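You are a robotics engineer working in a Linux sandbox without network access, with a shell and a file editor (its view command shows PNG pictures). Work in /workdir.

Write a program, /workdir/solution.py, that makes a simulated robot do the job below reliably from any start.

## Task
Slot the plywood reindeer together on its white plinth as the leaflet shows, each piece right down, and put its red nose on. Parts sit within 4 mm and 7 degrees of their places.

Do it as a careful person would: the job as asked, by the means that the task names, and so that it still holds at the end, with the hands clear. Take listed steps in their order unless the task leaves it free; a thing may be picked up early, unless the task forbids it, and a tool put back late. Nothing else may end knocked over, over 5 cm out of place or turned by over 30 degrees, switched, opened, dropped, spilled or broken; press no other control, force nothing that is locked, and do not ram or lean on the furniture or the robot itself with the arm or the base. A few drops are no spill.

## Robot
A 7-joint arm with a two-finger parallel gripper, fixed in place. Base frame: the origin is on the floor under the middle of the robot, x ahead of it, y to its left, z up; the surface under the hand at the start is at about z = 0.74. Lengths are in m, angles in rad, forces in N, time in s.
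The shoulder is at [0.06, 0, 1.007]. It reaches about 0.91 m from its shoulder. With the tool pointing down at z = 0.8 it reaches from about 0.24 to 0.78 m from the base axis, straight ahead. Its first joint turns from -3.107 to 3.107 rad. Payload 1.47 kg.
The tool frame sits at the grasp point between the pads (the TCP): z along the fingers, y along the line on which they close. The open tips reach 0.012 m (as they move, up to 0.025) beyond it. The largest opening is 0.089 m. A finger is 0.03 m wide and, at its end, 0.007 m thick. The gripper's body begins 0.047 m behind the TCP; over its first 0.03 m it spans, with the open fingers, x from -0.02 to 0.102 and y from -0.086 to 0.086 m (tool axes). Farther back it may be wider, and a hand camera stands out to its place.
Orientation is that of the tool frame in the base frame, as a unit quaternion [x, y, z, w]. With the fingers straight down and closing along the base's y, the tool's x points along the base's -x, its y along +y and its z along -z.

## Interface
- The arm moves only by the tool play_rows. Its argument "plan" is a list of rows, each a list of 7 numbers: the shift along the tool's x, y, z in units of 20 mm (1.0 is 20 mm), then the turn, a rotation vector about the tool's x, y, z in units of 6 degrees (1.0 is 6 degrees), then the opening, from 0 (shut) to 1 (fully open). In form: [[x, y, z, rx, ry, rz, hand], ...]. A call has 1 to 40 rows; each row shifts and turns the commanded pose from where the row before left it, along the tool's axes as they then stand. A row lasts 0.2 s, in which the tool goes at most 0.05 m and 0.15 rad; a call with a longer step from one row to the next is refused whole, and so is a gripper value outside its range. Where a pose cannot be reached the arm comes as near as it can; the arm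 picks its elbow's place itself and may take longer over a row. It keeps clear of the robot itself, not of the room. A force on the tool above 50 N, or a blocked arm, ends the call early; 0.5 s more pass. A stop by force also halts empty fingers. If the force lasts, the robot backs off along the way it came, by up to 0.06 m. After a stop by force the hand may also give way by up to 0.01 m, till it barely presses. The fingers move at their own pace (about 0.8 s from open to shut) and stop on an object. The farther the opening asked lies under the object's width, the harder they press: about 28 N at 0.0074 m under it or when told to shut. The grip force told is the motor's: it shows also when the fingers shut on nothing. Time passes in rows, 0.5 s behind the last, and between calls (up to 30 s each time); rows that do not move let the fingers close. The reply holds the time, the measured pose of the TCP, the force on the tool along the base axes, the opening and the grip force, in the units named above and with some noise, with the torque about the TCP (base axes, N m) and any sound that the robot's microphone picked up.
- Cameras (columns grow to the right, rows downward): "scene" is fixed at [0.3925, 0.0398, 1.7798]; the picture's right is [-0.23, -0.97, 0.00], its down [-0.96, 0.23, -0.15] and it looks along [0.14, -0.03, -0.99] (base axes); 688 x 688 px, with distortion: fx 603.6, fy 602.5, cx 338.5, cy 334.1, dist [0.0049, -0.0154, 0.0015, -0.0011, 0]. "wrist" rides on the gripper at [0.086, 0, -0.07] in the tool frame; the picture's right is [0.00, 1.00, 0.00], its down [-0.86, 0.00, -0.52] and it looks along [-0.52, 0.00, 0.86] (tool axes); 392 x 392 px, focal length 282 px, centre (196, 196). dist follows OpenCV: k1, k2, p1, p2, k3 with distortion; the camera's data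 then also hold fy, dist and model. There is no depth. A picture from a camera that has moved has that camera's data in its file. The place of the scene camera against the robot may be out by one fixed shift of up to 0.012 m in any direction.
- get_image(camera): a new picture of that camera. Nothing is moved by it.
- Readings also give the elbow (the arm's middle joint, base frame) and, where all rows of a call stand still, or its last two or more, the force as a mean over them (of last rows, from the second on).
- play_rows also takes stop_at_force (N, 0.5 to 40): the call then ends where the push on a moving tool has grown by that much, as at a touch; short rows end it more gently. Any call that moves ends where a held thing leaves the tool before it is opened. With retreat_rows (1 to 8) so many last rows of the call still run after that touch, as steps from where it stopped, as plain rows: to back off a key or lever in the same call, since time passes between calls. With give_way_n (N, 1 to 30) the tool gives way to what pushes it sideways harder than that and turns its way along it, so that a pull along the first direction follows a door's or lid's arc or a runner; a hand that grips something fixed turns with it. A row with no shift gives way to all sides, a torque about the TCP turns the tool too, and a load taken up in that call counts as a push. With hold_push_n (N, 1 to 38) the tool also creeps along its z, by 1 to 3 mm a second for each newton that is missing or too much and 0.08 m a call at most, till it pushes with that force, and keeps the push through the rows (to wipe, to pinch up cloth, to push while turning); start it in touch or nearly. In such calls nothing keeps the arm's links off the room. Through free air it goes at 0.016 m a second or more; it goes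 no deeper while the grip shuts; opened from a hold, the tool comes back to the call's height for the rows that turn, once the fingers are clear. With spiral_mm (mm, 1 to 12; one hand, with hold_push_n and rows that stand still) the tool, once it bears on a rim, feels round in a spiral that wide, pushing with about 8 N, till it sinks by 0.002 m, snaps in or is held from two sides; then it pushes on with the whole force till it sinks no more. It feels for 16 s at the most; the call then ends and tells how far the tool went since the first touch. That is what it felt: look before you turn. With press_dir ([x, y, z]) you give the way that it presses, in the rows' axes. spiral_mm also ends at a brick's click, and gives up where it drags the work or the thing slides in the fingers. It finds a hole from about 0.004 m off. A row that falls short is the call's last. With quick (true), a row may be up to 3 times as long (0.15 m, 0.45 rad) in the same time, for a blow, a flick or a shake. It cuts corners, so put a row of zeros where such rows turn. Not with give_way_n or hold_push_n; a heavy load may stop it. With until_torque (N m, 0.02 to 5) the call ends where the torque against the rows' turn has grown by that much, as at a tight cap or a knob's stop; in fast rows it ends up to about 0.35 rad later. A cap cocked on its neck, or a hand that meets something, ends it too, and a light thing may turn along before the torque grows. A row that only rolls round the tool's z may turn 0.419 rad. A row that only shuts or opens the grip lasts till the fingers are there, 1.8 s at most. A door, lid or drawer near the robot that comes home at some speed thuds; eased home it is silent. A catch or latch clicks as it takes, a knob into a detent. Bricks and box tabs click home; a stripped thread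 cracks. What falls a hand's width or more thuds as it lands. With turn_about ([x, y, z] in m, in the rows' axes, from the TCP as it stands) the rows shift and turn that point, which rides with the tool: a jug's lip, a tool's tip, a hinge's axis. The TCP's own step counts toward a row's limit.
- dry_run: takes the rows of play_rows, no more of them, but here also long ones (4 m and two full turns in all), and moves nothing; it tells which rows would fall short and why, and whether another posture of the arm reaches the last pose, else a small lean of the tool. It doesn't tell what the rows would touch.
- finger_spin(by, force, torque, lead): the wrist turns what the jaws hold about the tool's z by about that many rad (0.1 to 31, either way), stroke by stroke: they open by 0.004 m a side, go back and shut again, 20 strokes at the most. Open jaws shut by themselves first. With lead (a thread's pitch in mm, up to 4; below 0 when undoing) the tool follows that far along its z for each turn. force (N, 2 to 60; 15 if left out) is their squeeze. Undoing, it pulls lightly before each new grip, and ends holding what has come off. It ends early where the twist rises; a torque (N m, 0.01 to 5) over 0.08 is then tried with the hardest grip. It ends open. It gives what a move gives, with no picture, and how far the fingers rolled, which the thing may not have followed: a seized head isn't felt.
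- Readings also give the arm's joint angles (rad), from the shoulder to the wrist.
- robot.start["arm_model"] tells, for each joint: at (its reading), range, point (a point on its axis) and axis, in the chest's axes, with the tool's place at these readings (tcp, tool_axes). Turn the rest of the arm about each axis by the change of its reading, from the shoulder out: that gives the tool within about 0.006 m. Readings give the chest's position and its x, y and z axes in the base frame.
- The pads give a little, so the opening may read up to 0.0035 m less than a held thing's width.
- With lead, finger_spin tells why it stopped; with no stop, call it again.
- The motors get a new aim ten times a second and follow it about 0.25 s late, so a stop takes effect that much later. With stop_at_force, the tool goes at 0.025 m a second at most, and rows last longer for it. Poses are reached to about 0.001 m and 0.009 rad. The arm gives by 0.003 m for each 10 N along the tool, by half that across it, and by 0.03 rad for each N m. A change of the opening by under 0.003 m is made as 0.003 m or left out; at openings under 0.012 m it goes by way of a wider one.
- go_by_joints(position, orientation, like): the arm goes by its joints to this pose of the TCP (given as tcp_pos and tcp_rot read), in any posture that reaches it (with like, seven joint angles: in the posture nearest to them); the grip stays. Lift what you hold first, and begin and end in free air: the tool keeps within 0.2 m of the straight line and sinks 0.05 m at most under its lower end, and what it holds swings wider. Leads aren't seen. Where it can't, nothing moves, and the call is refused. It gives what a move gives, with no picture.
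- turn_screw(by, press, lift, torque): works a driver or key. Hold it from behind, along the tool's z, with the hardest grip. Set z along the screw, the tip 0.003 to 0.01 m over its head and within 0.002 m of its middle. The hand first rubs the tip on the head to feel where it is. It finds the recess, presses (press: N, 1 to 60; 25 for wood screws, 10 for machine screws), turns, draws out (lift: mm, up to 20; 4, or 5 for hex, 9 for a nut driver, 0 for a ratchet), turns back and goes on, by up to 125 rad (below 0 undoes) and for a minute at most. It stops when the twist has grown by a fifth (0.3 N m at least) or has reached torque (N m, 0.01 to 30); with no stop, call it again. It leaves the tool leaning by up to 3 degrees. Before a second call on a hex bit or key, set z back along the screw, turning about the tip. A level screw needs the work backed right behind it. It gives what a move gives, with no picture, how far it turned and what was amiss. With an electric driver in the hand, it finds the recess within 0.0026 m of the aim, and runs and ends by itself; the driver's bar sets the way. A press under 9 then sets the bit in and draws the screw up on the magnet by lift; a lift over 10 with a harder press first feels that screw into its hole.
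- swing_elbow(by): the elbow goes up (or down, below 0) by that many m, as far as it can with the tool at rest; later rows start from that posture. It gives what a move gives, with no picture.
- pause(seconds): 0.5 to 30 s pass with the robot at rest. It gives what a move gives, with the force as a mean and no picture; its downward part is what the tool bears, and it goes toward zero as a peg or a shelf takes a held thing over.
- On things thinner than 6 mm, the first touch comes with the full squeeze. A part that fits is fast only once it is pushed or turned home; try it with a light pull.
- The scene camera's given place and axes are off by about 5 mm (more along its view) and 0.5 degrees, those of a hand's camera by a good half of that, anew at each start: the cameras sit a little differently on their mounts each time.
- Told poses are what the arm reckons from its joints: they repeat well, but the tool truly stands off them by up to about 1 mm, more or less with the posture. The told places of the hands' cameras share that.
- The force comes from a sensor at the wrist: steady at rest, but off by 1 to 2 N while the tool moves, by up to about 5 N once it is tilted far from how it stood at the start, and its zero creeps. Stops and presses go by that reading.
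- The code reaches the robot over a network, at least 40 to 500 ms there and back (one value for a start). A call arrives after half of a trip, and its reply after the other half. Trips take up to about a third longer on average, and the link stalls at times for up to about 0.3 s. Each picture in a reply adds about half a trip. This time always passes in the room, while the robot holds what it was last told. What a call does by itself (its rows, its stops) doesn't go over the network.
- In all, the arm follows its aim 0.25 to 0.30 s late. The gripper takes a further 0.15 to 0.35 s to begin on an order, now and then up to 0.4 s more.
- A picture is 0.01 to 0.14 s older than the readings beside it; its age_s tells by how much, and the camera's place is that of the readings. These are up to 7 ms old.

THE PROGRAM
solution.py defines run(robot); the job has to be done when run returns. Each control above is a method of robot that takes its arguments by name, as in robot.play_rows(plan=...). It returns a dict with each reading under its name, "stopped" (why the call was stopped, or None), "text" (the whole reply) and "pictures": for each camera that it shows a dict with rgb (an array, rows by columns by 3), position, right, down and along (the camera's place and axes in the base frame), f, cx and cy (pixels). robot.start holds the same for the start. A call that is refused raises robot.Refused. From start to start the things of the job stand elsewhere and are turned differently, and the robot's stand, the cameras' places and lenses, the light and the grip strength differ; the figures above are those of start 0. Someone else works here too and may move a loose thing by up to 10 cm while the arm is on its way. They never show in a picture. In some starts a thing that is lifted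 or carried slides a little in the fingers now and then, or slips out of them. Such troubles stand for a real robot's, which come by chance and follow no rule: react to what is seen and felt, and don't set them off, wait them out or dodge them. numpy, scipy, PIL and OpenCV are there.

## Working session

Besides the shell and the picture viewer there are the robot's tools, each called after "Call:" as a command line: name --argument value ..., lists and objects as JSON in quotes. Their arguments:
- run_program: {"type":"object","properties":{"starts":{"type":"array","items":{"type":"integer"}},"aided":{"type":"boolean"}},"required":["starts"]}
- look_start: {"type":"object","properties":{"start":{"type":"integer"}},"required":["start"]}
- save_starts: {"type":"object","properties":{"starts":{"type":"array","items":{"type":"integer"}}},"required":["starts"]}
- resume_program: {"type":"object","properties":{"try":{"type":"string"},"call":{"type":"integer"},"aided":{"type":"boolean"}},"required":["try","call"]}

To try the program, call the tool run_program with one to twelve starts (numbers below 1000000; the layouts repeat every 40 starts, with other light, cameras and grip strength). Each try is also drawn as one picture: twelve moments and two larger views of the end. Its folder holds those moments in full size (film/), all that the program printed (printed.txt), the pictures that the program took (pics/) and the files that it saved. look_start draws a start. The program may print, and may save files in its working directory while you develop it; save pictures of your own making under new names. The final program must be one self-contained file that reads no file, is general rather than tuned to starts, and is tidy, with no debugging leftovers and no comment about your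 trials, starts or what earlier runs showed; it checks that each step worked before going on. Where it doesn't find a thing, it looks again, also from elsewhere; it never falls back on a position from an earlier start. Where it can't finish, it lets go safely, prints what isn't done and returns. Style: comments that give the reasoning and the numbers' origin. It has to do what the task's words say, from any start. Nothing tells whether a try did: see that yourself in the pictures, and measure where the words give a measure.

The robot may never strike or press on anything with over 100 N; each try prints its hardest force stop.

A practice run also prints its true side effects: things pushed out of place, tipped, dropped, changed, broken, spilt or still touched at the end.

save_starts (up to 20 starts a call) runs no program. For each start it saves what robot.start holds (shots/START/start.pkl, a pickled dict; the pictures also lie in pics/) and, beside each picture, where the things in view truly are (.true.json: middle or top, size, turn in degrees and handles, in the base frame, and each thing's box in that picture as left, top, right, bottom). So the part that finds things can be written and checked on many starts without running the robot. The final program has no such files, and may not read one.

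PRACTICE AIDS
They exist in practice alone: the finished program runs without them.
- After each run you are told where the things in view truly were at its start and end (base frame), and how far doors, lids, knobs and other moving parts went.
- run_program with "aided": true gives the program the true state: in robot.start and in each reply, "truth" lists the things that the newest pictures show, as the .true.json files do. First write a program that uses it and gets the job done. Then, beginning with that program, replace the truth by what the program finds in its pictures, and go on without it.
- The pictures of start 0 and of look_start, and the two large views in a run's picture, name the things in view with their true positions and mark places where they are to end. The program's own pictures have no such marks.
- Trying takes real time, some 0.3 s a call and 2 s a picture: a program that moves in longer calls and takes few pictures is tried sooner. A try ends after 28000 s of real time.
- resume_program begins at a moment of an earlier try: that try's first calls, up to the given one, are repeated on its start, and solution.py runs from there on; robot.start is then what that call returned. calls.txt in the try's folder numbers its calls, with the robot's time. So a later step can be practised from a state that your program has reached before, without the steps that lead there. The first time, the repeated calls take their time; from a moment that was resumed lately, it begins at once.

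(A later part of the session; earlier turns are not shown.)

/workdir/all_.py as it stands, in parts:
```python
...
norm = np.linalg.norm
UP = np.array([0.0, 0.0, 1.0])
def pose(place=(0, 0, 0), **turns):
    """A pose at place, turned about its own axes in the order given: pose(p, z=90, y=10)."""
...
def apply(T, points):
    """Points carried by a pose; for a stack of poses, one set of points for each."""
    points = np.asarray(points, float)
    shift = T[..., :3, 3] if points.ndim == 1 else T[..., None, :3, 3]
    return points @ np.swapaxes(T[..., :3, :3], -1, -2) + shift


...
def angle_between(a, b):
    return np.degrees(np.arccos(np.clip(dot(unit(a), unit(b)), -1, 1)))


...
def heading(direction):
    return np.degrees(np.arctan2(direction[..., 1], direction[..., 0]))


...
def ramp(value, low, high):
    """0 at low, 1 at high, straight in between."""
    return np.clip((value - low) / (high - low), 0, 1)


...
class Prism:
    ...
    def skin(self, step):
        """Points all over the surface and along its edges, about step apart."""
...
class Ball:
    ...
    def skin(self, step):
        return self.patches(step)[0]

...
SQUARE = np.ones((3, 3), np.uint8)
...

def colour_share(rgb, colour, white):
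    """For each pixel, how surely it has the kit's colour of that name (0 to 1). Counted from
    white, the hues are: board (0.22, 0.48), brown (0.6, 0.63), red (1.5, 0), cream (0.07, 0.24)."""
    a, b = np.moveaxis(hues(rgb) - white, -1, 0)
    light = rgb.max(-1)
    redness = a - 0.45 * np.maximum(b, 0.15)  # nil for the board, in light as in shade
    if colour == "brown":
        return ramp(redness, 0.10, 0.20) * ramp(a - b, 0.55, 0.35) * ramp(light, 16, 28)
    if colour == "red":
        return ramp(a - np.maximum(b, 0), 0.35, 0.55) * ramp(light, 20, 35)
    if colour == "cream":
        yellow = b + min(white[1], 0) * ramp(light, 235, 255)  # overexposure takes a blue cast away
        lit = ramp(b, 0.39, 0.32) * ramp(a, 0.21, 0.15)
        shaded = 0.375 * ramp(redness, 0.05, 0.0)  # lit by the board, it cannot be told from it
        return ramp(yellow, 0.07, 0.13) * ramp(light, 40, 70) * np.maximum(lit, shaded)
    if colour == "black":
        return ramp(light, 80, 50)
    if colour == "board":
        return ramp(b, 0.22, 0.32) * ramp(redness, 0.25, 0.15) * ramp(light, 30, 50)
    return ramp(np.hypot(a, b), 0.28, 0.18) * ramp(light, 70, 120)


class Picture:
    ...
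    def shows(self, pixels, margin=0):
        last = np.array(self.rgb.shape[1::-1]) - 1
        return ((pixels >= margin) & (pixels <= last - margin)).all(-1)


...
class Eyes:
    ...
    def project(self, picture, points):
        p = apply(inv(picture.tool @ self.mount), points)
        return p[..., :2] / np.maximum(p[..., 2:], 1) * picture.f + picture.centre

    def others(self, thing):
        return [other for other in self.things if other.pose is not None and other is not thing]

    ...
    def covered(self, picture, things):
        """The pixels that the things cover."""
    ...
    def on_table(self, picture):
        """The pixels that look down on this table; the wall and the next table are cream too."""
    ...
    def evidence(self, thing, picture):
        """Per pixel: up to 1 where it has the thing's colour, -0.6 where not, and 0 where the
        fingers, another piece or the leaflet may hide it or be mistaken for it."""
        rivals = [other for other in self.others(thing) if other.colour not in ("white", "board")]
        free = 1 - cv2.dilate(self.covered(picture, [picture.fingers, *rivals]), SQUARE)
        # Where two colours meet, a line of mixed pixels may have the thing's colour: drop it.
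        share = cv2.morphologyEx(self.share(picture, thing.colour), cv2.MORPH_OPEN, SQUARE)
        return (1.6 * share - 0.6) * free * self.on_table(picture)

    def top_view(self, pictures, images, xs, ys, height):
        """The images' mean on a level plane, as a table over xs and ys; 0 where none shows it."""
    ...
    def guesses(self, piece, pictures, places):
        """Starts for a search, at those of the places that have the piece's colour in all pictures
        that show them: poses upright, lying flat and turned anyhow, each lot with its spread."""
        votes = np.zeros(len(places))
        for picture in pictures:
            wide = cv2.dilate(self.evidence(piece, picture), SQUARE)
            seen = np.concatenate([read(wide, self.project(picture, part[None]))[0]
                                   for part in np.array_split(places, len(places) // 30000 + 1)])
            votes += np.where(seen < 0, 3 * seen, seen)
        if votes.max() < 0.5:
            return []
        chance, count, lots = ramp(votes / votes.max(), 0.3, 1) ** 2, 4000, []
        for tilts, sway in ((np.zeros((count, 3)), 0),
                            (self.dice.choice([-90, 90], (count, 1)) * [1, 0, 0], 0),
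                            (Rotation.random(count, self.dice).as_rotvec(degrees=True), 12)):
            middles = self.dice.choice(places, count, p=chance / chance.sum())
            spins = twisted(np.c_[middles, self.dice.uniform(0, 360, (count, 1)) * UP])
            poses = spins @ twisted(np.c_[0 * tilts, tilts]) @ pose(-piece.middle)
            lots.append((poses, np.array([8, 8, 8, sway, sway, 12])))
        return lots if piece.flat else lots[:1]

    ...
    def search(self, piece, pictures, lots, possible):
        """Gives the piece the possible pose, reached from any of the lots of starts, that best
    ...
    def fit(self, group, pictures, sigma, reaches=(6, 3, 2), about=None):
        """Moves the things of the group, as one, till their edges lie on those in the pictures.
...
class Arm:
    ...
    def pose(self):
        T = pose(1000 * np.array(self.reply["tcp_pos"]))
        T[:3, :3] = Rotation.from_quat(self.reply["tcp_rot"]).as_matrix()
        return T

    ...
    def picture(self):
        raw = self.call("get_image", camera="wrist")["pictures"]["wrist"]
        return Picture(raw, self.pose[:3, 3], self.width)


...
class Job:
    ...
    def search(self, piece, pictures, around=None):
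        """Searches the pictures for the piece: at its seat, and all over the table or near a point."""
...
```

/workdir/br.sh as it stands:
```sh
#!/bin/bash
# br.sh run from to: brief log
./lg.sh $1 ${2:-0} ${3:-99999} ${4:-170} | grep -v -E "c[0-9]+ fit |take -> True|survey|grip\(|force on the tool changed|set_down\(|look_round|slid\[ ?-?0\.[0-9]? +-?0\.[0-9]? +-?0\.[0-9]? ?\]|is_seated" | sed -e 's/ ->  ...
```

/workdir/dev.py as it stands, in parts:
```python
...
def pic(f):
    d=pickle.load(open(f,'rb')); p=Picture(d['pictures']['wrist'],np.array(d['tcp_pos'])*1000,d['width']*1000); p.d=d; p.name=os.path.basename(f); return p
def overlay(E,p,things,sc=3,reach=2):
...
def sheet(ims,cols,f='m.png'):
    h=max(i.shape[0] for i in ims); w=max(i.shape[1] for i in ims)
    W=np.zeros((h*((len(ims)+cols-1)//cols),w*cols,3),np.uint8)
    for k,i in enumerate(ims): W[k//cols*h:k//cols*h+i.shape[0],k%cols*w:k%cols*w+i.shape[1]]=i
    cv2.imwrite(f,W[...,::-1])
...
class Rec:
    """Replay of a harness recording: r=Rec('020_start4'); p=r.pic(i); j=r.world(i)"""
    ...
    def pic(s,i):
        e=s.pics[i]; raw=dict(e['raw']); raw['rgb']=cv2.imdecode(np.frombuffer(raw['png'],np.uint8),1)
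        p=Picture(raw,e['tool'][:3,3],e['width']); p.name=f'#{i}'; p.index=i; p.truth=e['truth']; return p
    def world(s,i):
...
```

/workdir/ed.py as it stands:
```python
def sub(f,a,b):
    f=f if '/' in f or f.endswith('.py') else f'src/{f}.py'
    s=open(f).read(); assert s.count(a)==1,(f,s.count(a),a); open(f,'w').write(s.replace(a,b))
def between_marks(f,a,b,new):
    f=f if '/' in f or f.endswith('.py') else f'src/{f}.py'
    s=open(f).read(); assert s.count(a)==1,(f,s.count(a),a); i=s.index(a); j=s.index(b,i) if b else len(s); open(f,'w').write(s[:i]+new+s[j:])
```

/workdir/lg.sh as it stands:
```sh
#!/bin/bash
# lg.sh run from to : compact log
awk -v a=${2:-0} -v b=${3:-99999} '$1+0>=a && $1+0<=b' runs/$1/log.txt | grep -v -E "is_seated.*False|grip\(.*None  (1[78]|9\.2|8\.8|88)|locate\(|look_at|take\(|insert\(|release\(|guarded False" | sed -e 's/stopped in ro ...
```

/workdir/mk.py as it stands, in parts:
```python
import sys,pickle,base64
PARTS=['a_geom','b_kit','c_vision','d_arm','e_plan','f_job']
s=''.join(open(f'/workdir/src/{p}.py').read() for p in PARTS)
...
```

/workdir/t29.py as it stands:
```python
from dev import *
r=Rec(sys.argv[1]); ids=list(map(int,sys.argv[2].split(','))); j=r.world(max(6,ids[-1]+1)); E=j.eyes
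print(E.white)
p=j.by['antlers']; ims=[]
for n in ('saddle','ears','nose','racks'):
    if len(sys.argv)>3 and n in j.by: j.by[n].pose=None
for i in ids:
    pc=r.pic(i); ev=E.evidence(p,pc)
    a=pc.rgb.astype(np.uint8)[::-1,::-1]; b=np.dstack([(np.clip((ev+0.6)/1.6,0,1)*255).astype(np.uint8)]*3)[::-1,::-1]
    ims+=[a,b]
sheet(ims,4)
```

View /workdir/m1.png

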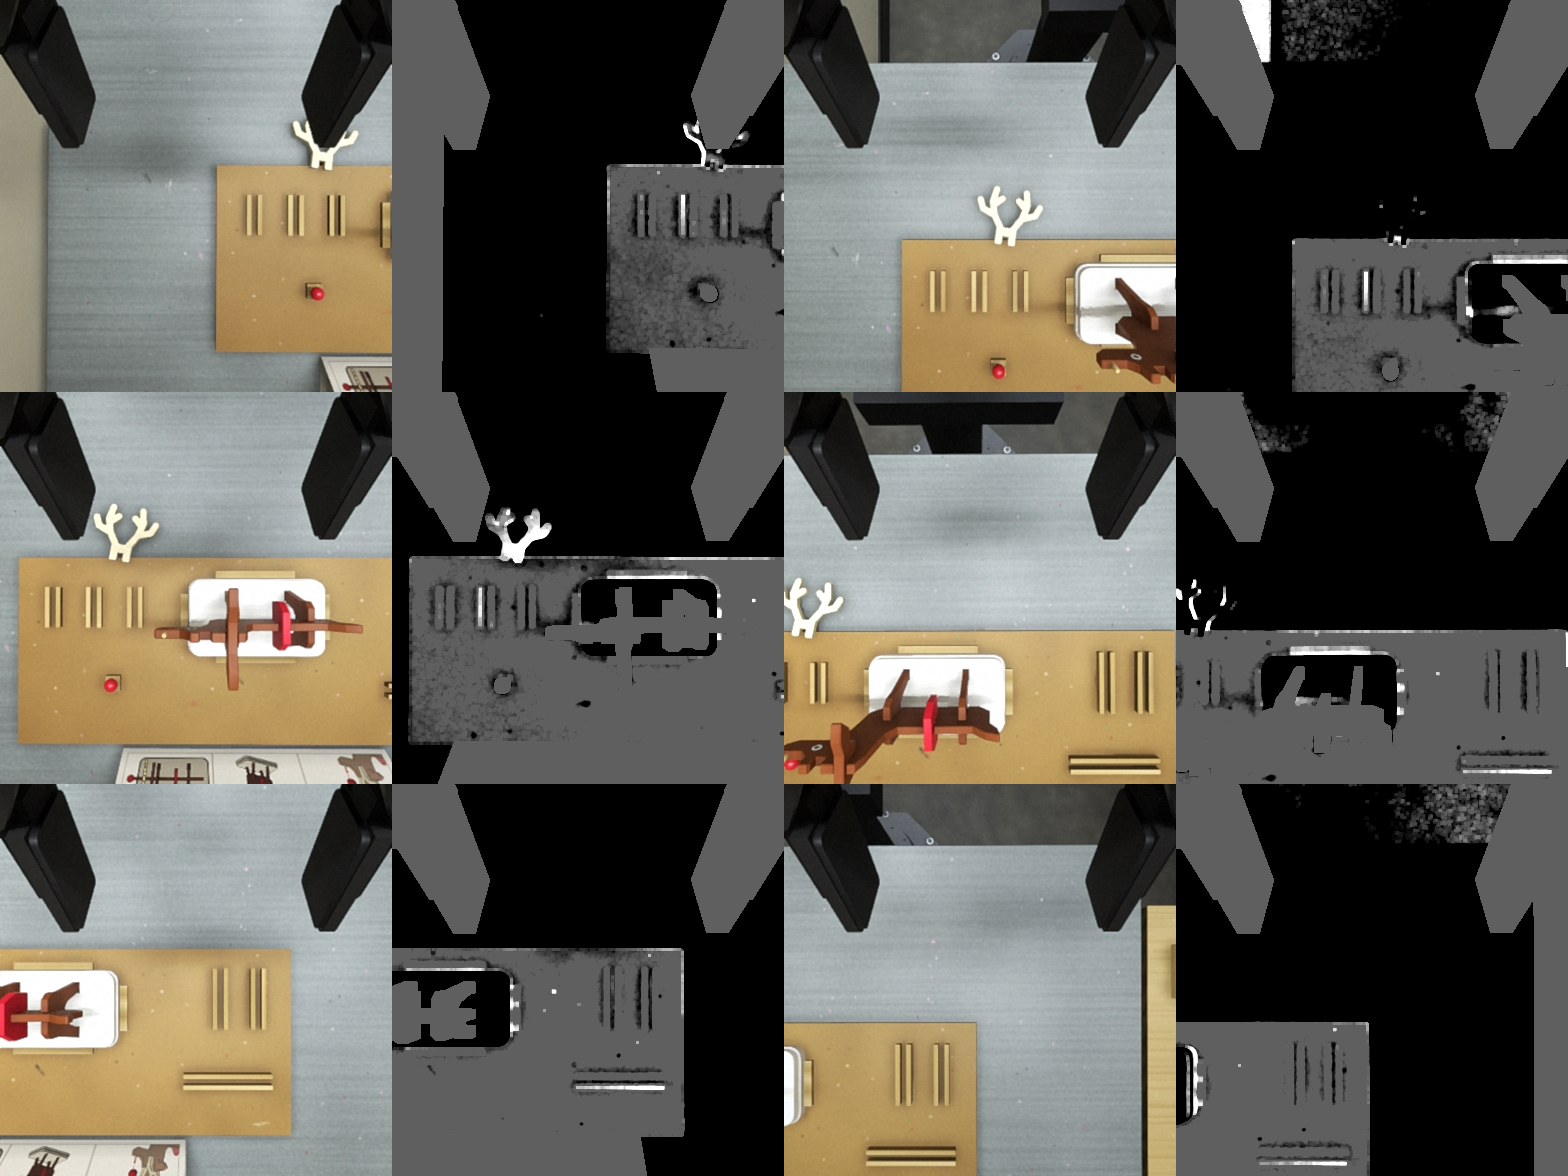

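```bash
cd /workdir && cat > e12.py <<'EOF'
from ed import *
sub('c_vision','''        yellow = b + min(white[1], 0) * ramp(light, 235, 255)  # overexposure takes a blue cast away
        lit = ramp(b, 0.39, 0.32) * ramp(a, 0.21, 0.15)
        shaded = 0.375 * ramp(redness, 0.05, 0.0)  # lit by the board, it cannot be told from it
        return ramp(yellow, 0.07, 0.13) * ramp(light, 40, 70) * np.maximum(lit, shaded)
''','''        yellow = b + min(white[1], 0) * ramp(light, 235, 255)  # overexposure takes a blue cast away
        yellow = np.maximum(ramp(yellow, 0.07, 0.13), glare(rgb))  # and in the end all colour
        lit = ramp(b, 0.39, 0.32) * ramp(a, 0.21, 0.15)
        shaded = 0.375 * ramp(redness, 0.05, 0.0)  # lit by the board, it cannot be told from it
        return yellow * ramp(light, 40, 70) * np.maximum(lit, shaded)
''')
sub('c_vision','''def colour_share(rgb, colour, white):''','''def glare(rgb):
    """How surely a pixel is overexposed (0 to 1)."""
    return ramp(rgb[..., :2].min(-1), 235, 250)


def colour_share(rgb, colour, white):''')
sub('c_vision','''        rivals = [other for other in self.others(thing) if other.colour not in ("white", "board")]
        free = 1 - cv2.dilate(self.covered(picture, [picture.fingers, *rivals]), SQUARE)
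        # Where two colours meet, a line of mixed pixels may have the thing's colour: drop it.
        share = cv2.morphologyEx(self.share(picture, thing.colour), cv2.MORPH_OPEN, SQUARE)
        return (1.6 * share - 0.6) * free * self.on_table(picture)
''','''        def outside(*colours):
            things = [other for other in (picture.fingers, *self.others(thing)) if other.colour in colours]
            return 1 - cv2.dilate(self.covered(picture, things), SQUARE)

        # Where two colours meet, a line of mixed pixels may have the thing's colour: drop it.
        share = cv2.morphologyEx(self.share(picture, thing.colour), cv2.MORPH_OPEN, SQUARE)
        if thing.colour == "cream":  # the racks are nearly as pale, and the plinth glares too
            sure = outside("board") * np.maximum(outside("white"), 1 - cv2.dilate(glare(picture.rgb), SQUARE))
            share = np.minimum(share, 0.375 + sure)
        return (1.6 * share - 0.6) * outside("black", "brown", "red", "cream", None) * self.on_table(picture)
''')
EOF
python3 e12.py && python3 t29.py 036_start27 104,105,106,107,108,109 && cp m.png m1.png && python3 t29.py 036_start25 91,92,93,94,95,96; cat t30.py; ./br.sh 036_start25 | tail -32
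```

```text
[-0.01 -0.02]
[0.   0.02]
from dev import *
seen=set()
for d in sorted(glob.glob('runs/*/rec.pkl'),reverse=True):
    name=d.split('/')[1]; st=name.split('_')[1]
    if st in seen: continue
    try:
        r=Rec(name); 
        if len(r.pics)<8 or r.pics[0]['state']['things']['plinth'][0] is not None: continue
        j=r.world(6)
    except Exception as e: continue
    seen.add(st); E=j.eyes; a=j.by['antlers']
    if a.pose is None: a.pose=pose(j.plinth.pose[:3,3]+[-15,-190,-26])
    P=[];A=[]
    for i in range(6):
        pc=r.pic(i); sm=cv2.GaussianBlur(pc.rgb,(0,0),0.6); f=1-cv2.dilate(E.covered(pc,[pc.fingers]),SQUARE)
        P.append(sm[(cv2.erode(E.covered(pc,[j.plinth])*(1-E.covered(pc,[a])),np.ones((9,9),np.uint8))*f)>0]); A.append(sm[(cv2.erode(E.covered(pc,[a]),SQUARE)*f)>0])
    P=np.vstack(P);A=np.vstack(A)
    print(st.ljust(8),E.white,'plinth',np.median(P,0).round(),np.median(hues(P)-E.white,0),'%.2f'%colour_share(P,'cream',E.white).mean(),'antl',np.median(A,0).round(),np.percentile(A[:,1],90).round(),np.median(hues(A)-E.white,0),'%.2f'%colour_share(A,'cream',E.white).mean())
 352.6 c193 guarded True off [-0. -0.4 11. ] [ 1.1 -0.9 0.6]
 370.1 c194 feel_for_hole() [579.4 180.4 852.5]
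 371.9 c196 track(hind legs) -> #48 slid[-2.7 -0.2 1.4] [-4.9 0.3 -0.1] hind legs*: [579. 155. 833.2] yaw0.4 tilt5.3 err[ 0. -0. 1.2] T tilt6
 375.7 c198 guarded True off [ 0.2 0.1 11. ] [ 1.4 -0.4 0.5]
 375.7 c199 !stopped row 3: it sank and bears again, or is held from two sides [ 1.2 -0.9 0.3]
 380.0 c199 feel_for_hole() [581.6 177.2 842.7]
 395.4 c208 locate hind legs: [581.5 155.2 814.5] yaw-0.0 tilt0.4 err[-0.5 0.2 0.5] T tilt0
 411.8 c215 locate body: [696.8 361.6 812.6] yaw-89.7 tilt0.1 err[-0.2 -0.4 0.6] T tilt0
 465.4 c241 locate body: [580.8 86.2 885.1] yaw-89.6 tilt0.1 err[-0.2 -0.8 1.1] T tilt0
 478.0 c247 locate saddle: [ 566.7 -145. 772.5] yaw-179.8 tilt0.1 err[-0.3 -0. 0.5] T tilt0
 496.4 c259 !sound ['heard: thud, thud']
 504.9 c261 FORCED DROP saddle 0.68 [ 580.7 116.7 1029.6] spin-11 lean1
 542.2 c286 search(saddle, [#64 #65 #66 #67 #68 #69]) -> 0.98 (1.7s) saddle: [ 344.2 -211.6 746.4] yaw89.8 tilt89.0 err[-0.8 -1.6 2.4] T tilt90
 555.0 c292 locate saddle: [ 345.1 -209.9 745.2] yaw89.7 tilt90.0 err[0.1 0.1 1.2] T tilt90
 619.1 c320 locate saddle: [580.6 117.3 866.3] yaw-0.0 tilt0.1 err[-0.4 -0.7 1.3] T tilt0
 632.4 c326 locate ears: [ 566.9 -210.5 765. ] yaw-179.8 tilt1.7 err[-0.1 -0.5 1. ] T tilt0
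 678.2 c352 locate ears: [581. 49. 941.3] yaw-179.6 tilt1.3 err[-0. -0. 1.3] T tilt0
 689.4 c358 locate antlers: [567. -80.7 795.3] yaw-179.9 tilt0.3 err[-0. -0.7 1.3] T tilt0
 707.6 c370 !sound ['heard: thud']
 714.0 c372 FORCED DROP antlers 0.37 [ 460.2 -80.2 1044.6] spin10 lean1
 749.8 c396 search(antlers, [#91 #92 #93 #94 #95 #96]) -> 0.70 (2.1s) antlers: [699.9 361.6 775.9] yaw-111.9 tilt60.2 err[260.9 488.6 31.9] T tilt90
 763.9 c402 search(antlers, [#97 #98]) -> 0.26 antlers: [707.6 391.5 820.8] yaw-89.0 tilt0.6 err[268.6 518.5 76.8] T tilt90
 763.9 c402 locate RAISED Setback('the antlers was not found')
 803.4 c427 search(antlers, [#99 #100 #101 #102 #103 #104]) -> 0.96 (2.2s) antlers: [ 437.4 -128.4 746.1] yaw122.1 tilt90.0 err[-1.6 -1.4 2.1] T tilt90
 816.2 c433 locate antlers: [ 438.8 -126.5 745.8] yaw122.1 tilt89.9 err[-0.2 0.5 1.8] T tilt90
 869.3 c460 locate antlers: [580.6 25.3 968.2] yaw-0.2 tilt0.4 err[-0.4 -0.7 1.2] T tilt0
 881.5 c466 locate nose: [ 686.6 -115.7 767.3] yaw-103.8 tilt0.0 err[-0.4 -0.7 1.3] T tilt0
 925.4 c492 locate nose: [580. -12.9 934.3] yaw-179.7 tilt0.1 err[0. 0.1 0.3] T tilt0
 925.4 c492 inspect()
 943.9 c501 inspect -> True (1.3s) 
 943.9 c501 finish()
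 951.2 c504 END cpu 50
```

View /workdir/m.png

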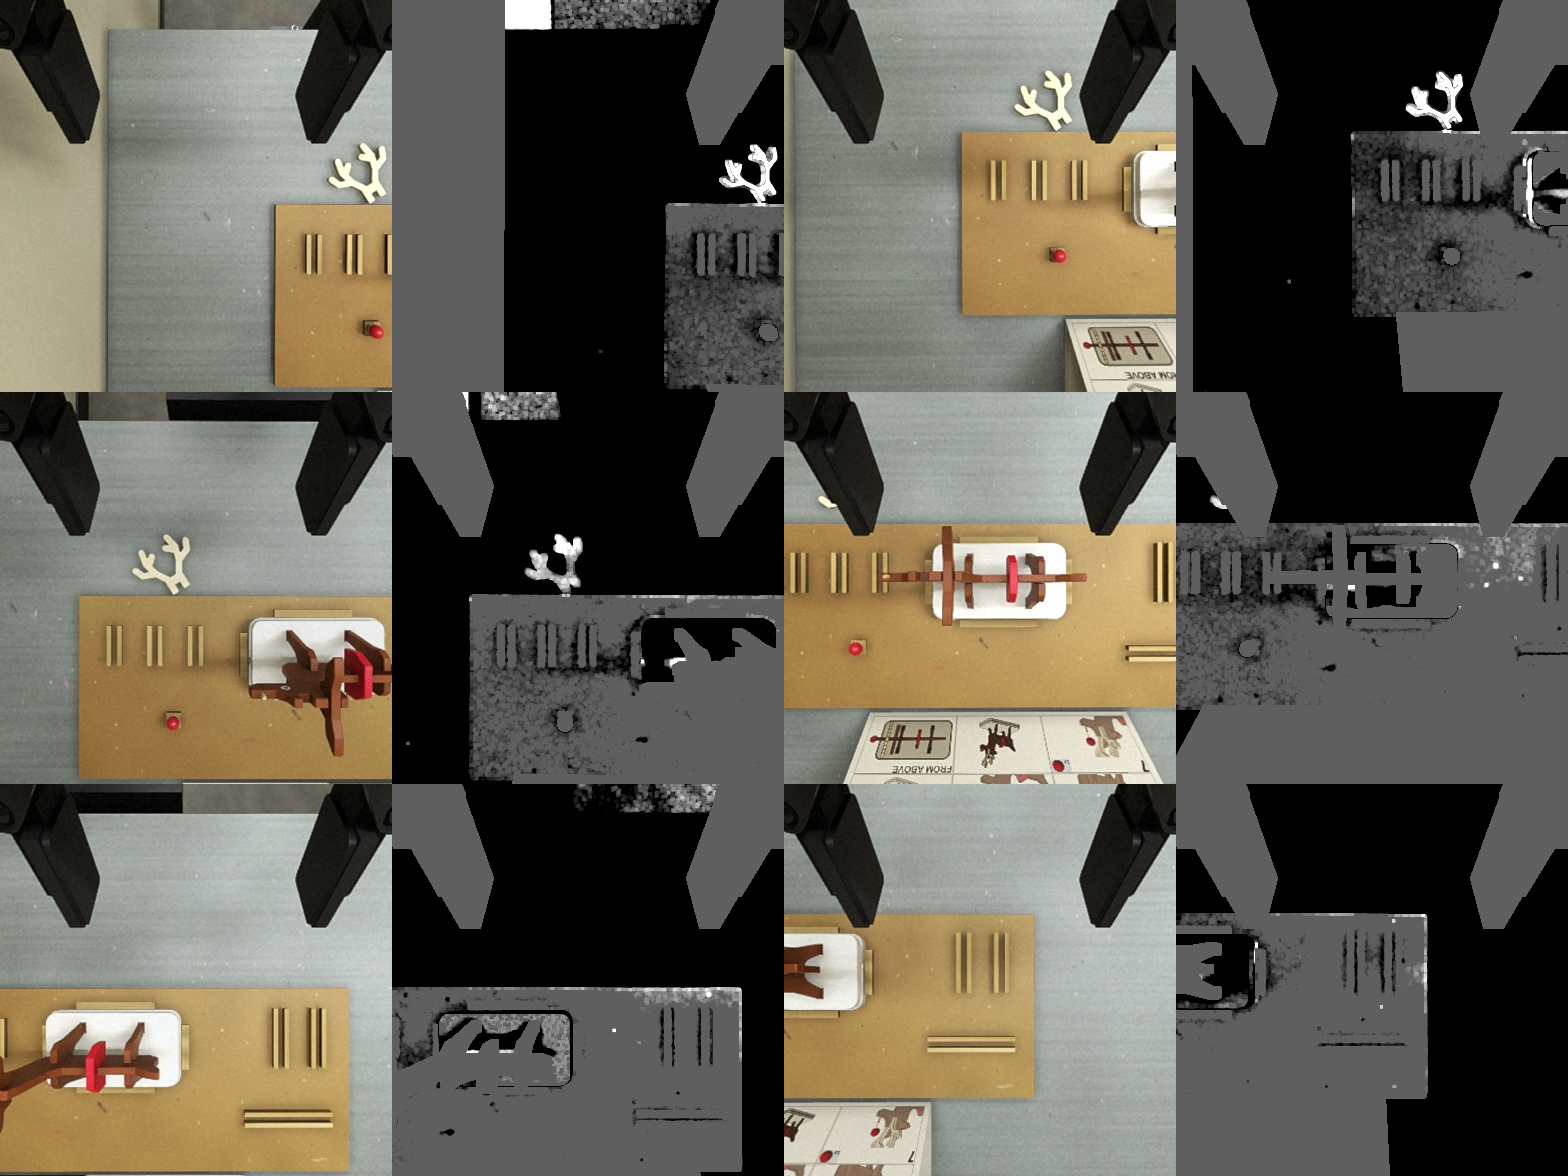

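```bash
cd /workdir && cat > e13.py <<'EOF'
from ed import *
sub('c_vision','''            sure = outside("board") * np.maximum(outside("white"), 1 - cv2.dilate(glare(picture.rgb), SQUARE))
            share = np.minimum(share, 0.375 + sure)
''','''            sure = outside("board") * np.maximum(outside("white"), glare(cv2.dilate(picture.rgb, SQUARE)) == 0)
            share = np.minimum(share, 0.375 + sure)
''')
sub('c_vision','''that show them: poses upright, lying flat and turned anyhow, each lot with its spread."""''',
'''that show them: poses upright, lying flat, on any edge and turned anyhow, each lot with its
        spread."""''')
sub('c_vision','''        for tilts, sway in ((np.zeros((count, 3)), 0),
                            (self.dice.choice([-90, 90], (count, 1)) * [1, 0, 0], 0),
                            (Rotation.random(count, self.dice).as_rotvec(degrees=True), 12)):
''','''        for tilts, sway in ((np.zeros((count, 3)), 0),
                            (self.dice.choice([-90, 90], (count, 1)) * [1, 0, 0], 0),
                            (self.dice.uniform(-180, 180, (count, 1)) * [0, 1, 0], 12),
                            (Rotation.random(count, self.dice).as_rotvec(degrees=True), 12)):
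''')
EOF
python3 e13.py && cat > t34.py <<'EOF'
# regression of all recorded searches (after the first survey) against the truth
from dev import *
pat=sys.argv[1]; only=sys.argv[2] if len(sys.argv)>2 else ''
n=bad=0
for f in sorted(glob.glob(f'runs/{pat}/log.txt')):
    run=f.split('/')[1]; L=[l for l in open(f) if ' search(' in l and only in l]
    L=[l for l in L if not '[#0 ' in l and len(re.findall(r'#(\d+)',l))>=6]
    if not L or not os.path.exists(f'runs/{run}/rec.pkl'): continue
    r=Rec(run)
    for l in L:
        name=re.search(r'search\((.*?),',l).group(1); ids=list(map(int,re.findall(r'#(\d+)',l)))
        old=float(re.search(r'-> ([\d.]+)',l).group(1))
        j=r.world(ids[-1]); p=j.by[name]; pics=[r.pic(i) for i in ids]
        tr=[x for pc in pics for x in pc.truth or [] if name.split()[-1] in x['name'].split()[-1]]
        p.pose=None; t0=time.time(); found=j.search(p,pics); n+=1
        err=None
        if found and tr:
            c=apply(p.pose,(p.skin.min(0)+p.skin.max(0))/2); x=min(tr,key=lambda x:norm(np.array(x['centre'])*1000-c)); err=norm(np.array(x['centre'])*1000-c)
        ok=found and err is not None and err<8
        bad+=not ok
        if not ok or old<0.8: print(run,name,ids[0],'old',old,'now',found,err and round(err,1),'truth',tr and (tr[-1]['centre'],tr[-1].get('tilt')),round(time.time()-t0,1),flush=True)
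print(n,bad)
EOF
(timeout 560 python3 t34.py '03[0-4]*' > o1.txt 2>&1 &) ; timeout 560 python3 t34.py '03[56]*'; sleep 5; cat o1.txt
```

```text
036_start25 antlers 91 old 0.7 now True 2.5 truth ([0.439, -0.127, 0.744], 90) 3.4
036_start27 antlers 104 old 0.18 now True 3.6 truth ([0.499, -0.199, 0.749], 96) 4.2
036_start27 antlers 110 old 0.77 now True 2.8 truth ([0.499, -0.199, 0.749], 96) 4.7
036_start27 antlers 118 old 0.7 now True 2.7 truth ([0.499, -0.199, 0.749], 96) 3.6
036_start27 antlers 126 old 0.78 now True 2.3 truth ([0.499, -0.199, 0.749], 96) 4.5
036_start27 antlers 134 old 0.68 now True 4.6 truth ([0.499, -0.199, 0.749], 96) 4.0
036_start30 saddle 57 old 0.55 now True 7.3 truth ([0.765, -0.013, 0.772], 180) 3.1
036_start30 saddle 65 old 0.62 now True 7.0 truth ([0.765, -0.013, 0.772], 180) 2.7
036_start30 saddle 73 old 0.59 now True 8.3 truth ([0.765, -0.013, 0.772], 180) 2.7
036_start30 saddle 81 old 0.63 now True 8.0 truth ([0.765, -0.013, 0.772], 180) 2.7
036_start30 saddle 89 old 0.65 now True 7.2 truth ([0.765, -0.013, 0.772], 180) 3.0
036_start32 antlers 65 old 0.49 now True 1.2 truth ([0.567, -0.174, 0.794], 9) 4.1
036_start32 antlers 74 old 0.75 now False None truth ([0.549, -0.174, 0.794], 9) 3.5
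46 2
030_start0 nose 93 old 0.0 now False None truth ([0.097, -0.146, 0.055], 146) 0.4
030_start0 nose 99 old 0.0 now False None truth ([0.097, -0.146, 0.055], 146) 0.3
030_start0 nose 105 old 0.0 now False None truth ([0.097, -0.146, 0.055], 146) 0.5
030_start0 nose 111 old 0.0 now False None truth ([0.097, -0.146, 0.055], 146) 0.5
030_start0 nose 117 old 0.0 now False None truth ([0.097, -0.146, 0.055], 146) 0.5
030_start0 nose 123 old 0.0 now False None truth ([0.097, -0.146, 0.055], 146) 0.3
030_start0 nose 129 old 0.0 now False None truth ([0.097, -0.146, 0.055], 146) 0.8
030_start0 nose 135 old 0.0 now False None truth ([0.097, -0.146, 0.055], 146) 0.8
030_start0 nose 141 old 0.0 now False None truth ([0.097, -0.146, 0.055], 146) 0.4
030_start0 nose 147 old 0.0 now False None truth ([0.097, -0.146, 0.055], 146) 0.6
030_start0 nose 153 old 0.0 now False None truth ([0.097, -0.146, 0.055], 146) 0.4
030_start0 nose 159 old 0.0 now False None truth ([0.097, -0.146, 0.055], 146) 0.3
030_start0 nose 165 old 0.0 now False None truth ([0.097, -0.146, 0.055], 146) 0.4
030_start0 nose 171 old 0.0 now False None truth ([0.097, -0.146, 0.055], 146) 0.4
030_start0 nose 177 old 0.0 now False None truth ([0.097, -0.146, 0.055], 146) 0.5
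030_start0 nose 183 old 0.0 now False None truth ([0.097, -0.146, 0.055], 146) 0.4
030_start0 nose 189 old 0.0 now False None truth ([0.097, -0.146, 0.055], 146) 0.7
030_start0 nose 195 old 0.0 now False None truth ([0.097, -0.146, 0.055], 146) 0.7
030_start0 nose 201 old 0.0 now False None truth ([0.097, -0.146, 0.055], 146) 0.4
030_start0 nose 207 old 0.0 now False None truth ([0.097, -0.146, 0.055], 146) 0.4
030_start0 nose 213 old 0.0 now False None truth ([0.097, -0.146, 0.055], 146) 0.6
030_start0 nose 219 old 0.0 now False None truth ([0.097, -0.146, 0.055], 146) 0.7
030_start0 nose 225 old 0.0 now False None truth ([0.097, -0.146, 0.055], 146) 0.6
030_start0 nose 231 old 0.0 now False None truth ([0.097, -0.146, 0.055], 146) 0.7
030_start0 nose 237 old 0.0 now False None truth ([0.097, -0.146, 0.055], 146) 0.4
030_start4 antlers 92 old 0.71 now False None truth ([0.174, -0.088, 0.744], 90) 3.1
030_start4 antlers 100 old 0.0 now False None truth ([0.175, -0.088, 0.744], 90) 3.1
030_start4 antlers 106 old 0.94 now False None truth ([0.175, -0.088, 0.744], 90) 3.4
030_start7 antlers 65 old 0.47 now True 2.1 truth ([0.567, -0.224, 0.794], 9) 3.6
030_start7 antlers 90 old 0.71 now True 4.4 truth ([0.519, -0.277, 0.759], 93) 3.6
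032_start24 antlers 46 old 0.75 now True 1.8 truth ([0.567, -0.18, 0.794], 0) 3.6
76 28
```

```bash
cd /workdir && ./br.sh 036_start30 | grep -A14 "FORCED DROP saddle" | head -24; ./br.sh 036_start32 | grep -B3 -A12 "#65 " | head -40; cat > t35.py <<'EOF'
from dev import *
r=Rec(sys.argv[1]); name=sys.argv[2]; i0=int(sys.argv[3]); ids=list(range(i0,i0+6))
j=r.world(ids[-1]); p=j.by[name]; pics=[r.pic(i) for i in ids]; E=j.eyes
tr=[x for pc in pics for x in pc.truth or [] if name.split()[-1] in x['name'].split()[-1]]; c=np.array(tr[-1]['centre'])*1000
for k in range(3):
    p.pose=None; found=j.search(p,pics)
    if found: print(p.place, heading(p.pose[:3,0]), angle_between(p.pose[:3,2],UP), E.fit([p],pics,[1,1,1,1,1,1]))
    else: print('not found')
ims=[]
for pc in pics:
    q=E.project(pc,c).astype(int)
    if not pc.shows(q,0): continue
    im=overlay(E,pc,[p],3)[::-1,::-1]; ev=E.evidence(p,pc); b=cv2.resize(np.dstack([(np.clip((ev+0.6)/1.6,0,1)*255).astype(np.uint8)]*3),None,fx=3,fy=3,interpolation=0)
    cut=lambda a:np.pad(a,((200,200),(200,200),(0,0)))[q[1]*3:q[1]*3+400,q[0]*3:q[0]*3+400][::-1,::-1]
    ims+=[cut(im),cut(b)]
sheet(ims,4)
EOF
python3 t35.py 036_start30 saddle 57; cp m.png m1.png; python3 t35.py 036_start32 antlers 74
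```

```text
 297.7 c187 FORCED DROP saddle 0.75 [ 610.2 18.1 1017.2] spin-2 lean11
 327.0 c212 search(saddle, [#46 #47 #48 #49 #50 #51]) -> 0.97 (1.6s) saddle: [747.8 -11.7 776.4] yaw-0.2 tilt118.5 err[-1.2 0.3 0.4] T tilt119
 341.0 c218 locate saddle: [748. -11.2 775.4] yaw0.7 tilt118.7 err[-1. 0.8 -0.6] T tilt119
 360.6 c231 !stopped row 4: the held thing left the tool [ 0. -0.3 0.1]
 392.7 c256 search(saddle, [#57 #58 #59 #60 #61 #62]) -> 0.55 (1.5s) saddle: [763. -11.8 773.8] yaw178.9 tilt74.5 err[-2. 1.2 1.8] T tilt180
 410.9 c263 search(saddle, [#63 #64]) -> 0.32 saddle: [762.1 -9.5 776.3] yaw-151.4 tilt106.4 err[-2.9 3.5 4.3] T tilt180
 410.9 c263 locate RAISED Setback('the saddle was not found')
 443.6 c288 search(saddle, [#65 #66 #67 #68 #69 #70]) -> 0.62 (1.5s) saddle: [759.6 -11.8 776.9] yaw-18.7 tilt95.7 err[-5.4 1.2 4.9] T tilt180
 459.3 c294 search(saddle, [#71 #72]) -> 0.52 saddle: [763.6 -9.8 766.3] yaw29.8 tilt68.7 err[-1.4 3.2 -5.7] T tilt180
 459.3 c294 locate RAISED Setback('the saddle was not found')
 490.1 c319 search(saddle, [#73 #74 #75 #76 #77 #78]) -> 0.59 (1.6s) saddle: [762.8 -11.7 774.5] yaw-178.1 tilt74.1 err[-2.2 1.3 2.5] T tilt180
 511.8 c326 search(saddle, [#79 #80]) -> 0.28 saddle: [763.5 -7.8 772.8] yaw18.3 tilt90.0 err[-1.5 5.2 0.8] T tilt180
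 511.8 c326 locate RAISED Setback('the saddle was not found')
 544.3 c351 search(saddle, [#81 #82 #83 #84 #85 #86]) -> 0.63 (1.5s) saddle: [759.6 -11.8 777.4] yaw-21.5 tilt95.3 err[-5.4 1.2 5.4] T tilt180
 560.0 c357 search(saddle, [#87 #88]) -> 0.53 saddle: [763.5 -9.8 766.4] yaw-150.4 tilt68.5 err[-1.5 3.2 -5.6] T tilt180
 409.1 c249 locate ears: [ 566.9 -310.4 764.7] yaw-179.9 tilt1.1 err[-0.1 -0.4 0.7] T tilt0
 421.6 c261 !sound ['heard: thud']
 428.3 c263 FORCED DROP ears 0.61 [ 600.3 -135.3 1023.8] spin13 lean1
 460.1 c288 search(antlers, [#65 #66 #67 #68 #69 #70]) -> 0.49 (2.0s) antlers: [ 566.3 -172.5 796.2] yaw-179.9 tilt1.3 err[-0.7 1.5 2.2] T tilt9
 460.1 c288 search(ears, [#65 #66 #67 #68 #69 #70]) -> 0.84 (1.5s) ears: [ 581. -188.5 773.8] yaw-178.5 tilt16.1 err[-1. -0.5 -0.2] T tilt17
 473.6 c294 locate ears: [ 582.2 -187.8 774.1] yaw-178.6 tilt15.1 err[0.2 0.2 0.1] T tilt17
 491.2 c302 guarded True off [13.1 5.4 30.9] [-1. 0.3 -0.3]
 491.2 c302 take RAISED Setback('the fingers met something on their way in')
 521.8 c327 search(antlers, [#74 #75 #76 #77 #78 #79]) -> 0.75 (2.0s) antlers: [ 548.3 -174.8 795.1] yaw0.1 tilt9.0 err[-0.7 -0.8 1.1] T tilt9
 537.3 c333 locate ears: [ 582. -187.3 773.9] yaw-177.6 tilt15.7 err[-0. -0.3 -0.1] T tilt18
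 549.4 c341 take RAISED Setback('the fingers closed to 0 mm, not 11')
 583.6 c366 search(ears, [#83 #84 #85 #86 #87 #88]) -> 0.95 (1.4s) ears: [ 586.7 -204.5 759.9] yaw26.5 tilt73.6 err[-1.3 -0.5 0.9] T tilt75
 597.8 c372 locate ears: [ 587.5 -204.2 759.7] yaw26.3 tilt76.2 err[-0.5 -0.2 0.7] T tilt75
 638.6 c397 locate ears: [ 404. -288.1 744.9] yaw151.0 tilt88.7 err[-0. -0.1 0.9] T tilt90
 683.3 c423 locate ears: [583.4 -50.2 941. ] yaw-179.7 tilt1.0 err[ 0.4 -0.2 1. ] T tilt0
 695.7 c429 locate antlers: [ 549.2 -174.6 795. ] yaw-0.0 tilt9.2 err[ 0.2 -0.6 1. ] T tilt9
 740.8 c455 locate antlers: [583.9 -75. 968.1] yaw0.2 tilt0.4 err[-0.1 0. 1.1] T tilt0
[762.1  -13.27 778.15] 30.923472889712553 95.01035065656494 0.6322418136020151
[762.11 -13.29 779.11] -126.80913391737411 92.28316606833143 0.6212121212121212
[763.08 -12.46 776.59] 178.8889810947155 55.635716154930755 0.6576354679802956
not found
[ 548.24 -174.24  798.44] 0.08873472813571699 8.971624854415518 0.7360454115421002
[ 548.36 -173.64  800.2 ] 0.11966967490553068 8.754635433919162 0.7521286660359509
```

View /workdir/m1.png

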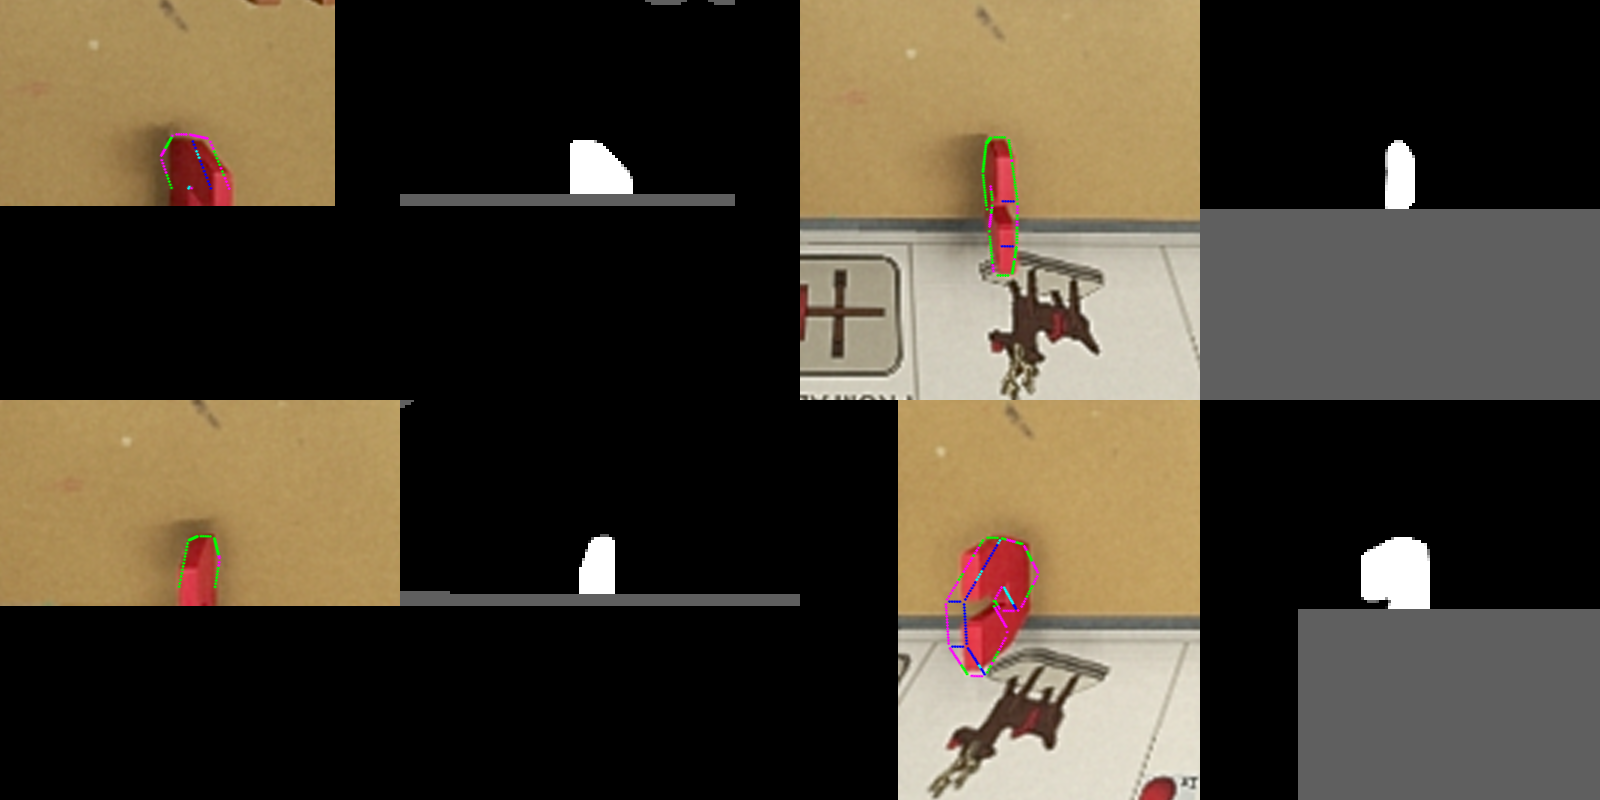

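View /workdir/m.png

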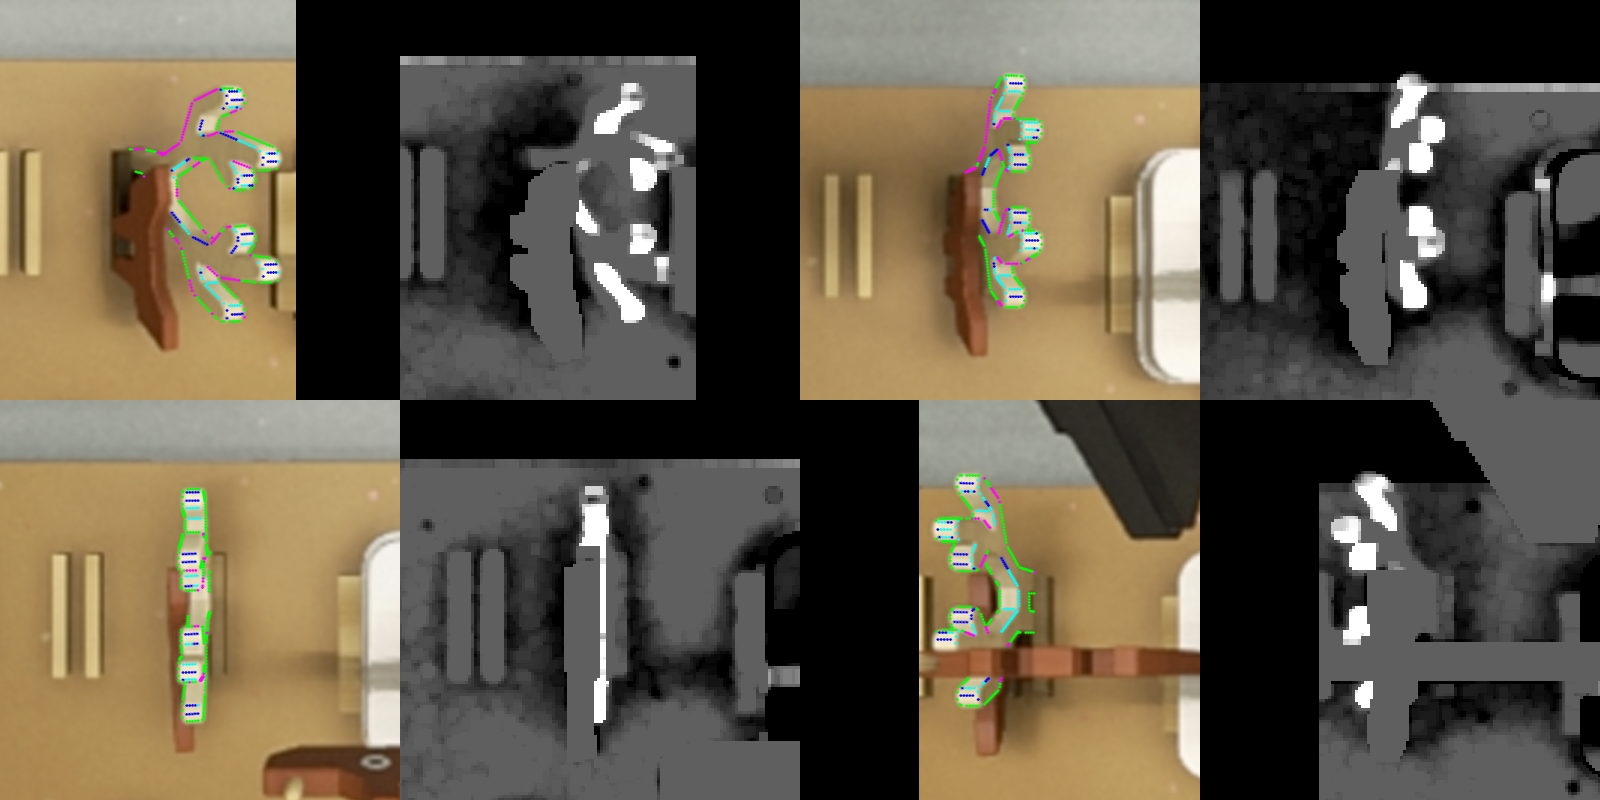

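```bash
cd /workdir && cat > e14.py <<'EOF'
from ed import *
between_marks('c_vision','    def evidence(self, thing, picture):','    def top_view(','''    def evidence(self, thing, picture):
        """Per pixel: up to 1 where it has the thing's colour, -0.6 where not, and 0 where the
        fingers or another piece may hide it, or where something else has that colour too."""
        def outside(*names):
            things = [other for other in (picture.fingers, *self.others(thing)) if other.name in names]
            return cv2.dilate(self.covered(picture, things), SQUARE) == 0

        # Where two colours meet, a line of mixed pixels may have the thing's colour: drop it.
        image = 1.6 * cv2.morphologyEx(self.share(picture, thing.colour), cv2.MORPH_OPEN, SQUARE) - 0.6
        if thing.colour == "cream":  # racks and paper are nearly as pale, and the plinth glares too
            dazzled = glare(cv2.dilate(picture.rgb, SQUARE)) > 0
            sure = outside("racks", "leaflet") & (outside("plinth") | ~dazzled)
        else:  # a patch that lies wholly within the leaflet may be one of its drawings
            _, patches = cv2.connectedComponents((image > 0).astype(np.uint8))
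            sure = np.isin(patches, patches[outside("leaflet")])
        pieces = [other.name for other in self.things if isinstance(other, Piece)]
        return np.minimum(image, sure) * outside("fingers", *pieces) * self.on_table(picture)

''')
EOF
python3 e14.py; python3 t35.py 036_start30 saddle 57; (timeout 560 python3 t34.py '03[1-4]*' > o1.txt 2>&1 &) ; timeout 560 python3 t34.py '03[56]*'; sleep 5; cat o1.txt
```

```text
[764.22 -12.4  773.65] -179.18327216925243 179.53323635016417 0.9392523364485982
[764.24 -12.4  773.6 ] -179.19385030473956 179.49200701636403 0.9392523364485982
[764.52 -12.4  773.54] 0.8081967132357439 179.47418853569172 0.9369158878504673
036_start25 antlers 91 old 0.7 now True 2.5 truth ([0.439, -0.127, 0.744], 90) 2.9
036_start27 antlers 104 old 0.18 now True 3.6 truth ([0.499, -0.199, 0.749], 96) 3.3
036_start27 antlers 110 old 0.77 now True 2.8 truth ([0.499, -0.199, 0.749], 96) 3.0
036_start27 antlers 118 old 0.7 now True 2.7 truth ([0.499, -0.199, 0.749], 96) 3.1
036_start27 antlers 126 old 0.78 now True 2.3 truth ([0.499, -0.199, 0.749], 96) 2.9
036_start27 antlers 134 old 0.68 now True 4.6 truth ([0.499, -0.199, 0.749], 96) 3.1
036_start30 saddle 57 old 0.55 now True 1.1 truth ([0.765, -0.013, 0.772], 180) 2.2
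036_start30 saddle 65 old 0.62 now True 0.9 truth ([0.765, -0.013, 0.772], 180) 2.3
036_start30 saddle 73 old 0.59 now True 1.1 truth ([0.765, -0.013, 0.772], 180) 2.3
036_start30 saddle 81 old 0.63 now True 1.0 truth ([0.765, -0.013, 0.772], 180) 2.3
036_start30 saddle 89 old 0.65 now True 1.0 truth ([0.765, -0.013, 0.772], 180) 2.2
036_start32 antlers 65 old 0.49 now True 1.2 truth ([0.567, -0.174, 0.794], 9) 2.9
036_start32 antlers 74 old 0.75 now False None truth ([0.549, -0.174, 0.794], 9) 3.2
46 1
032_start24 antlers 46 old 0.75 now True 1.8 truth ([0.567, -0.18, 0.794], 0) 3.4
15 0
```

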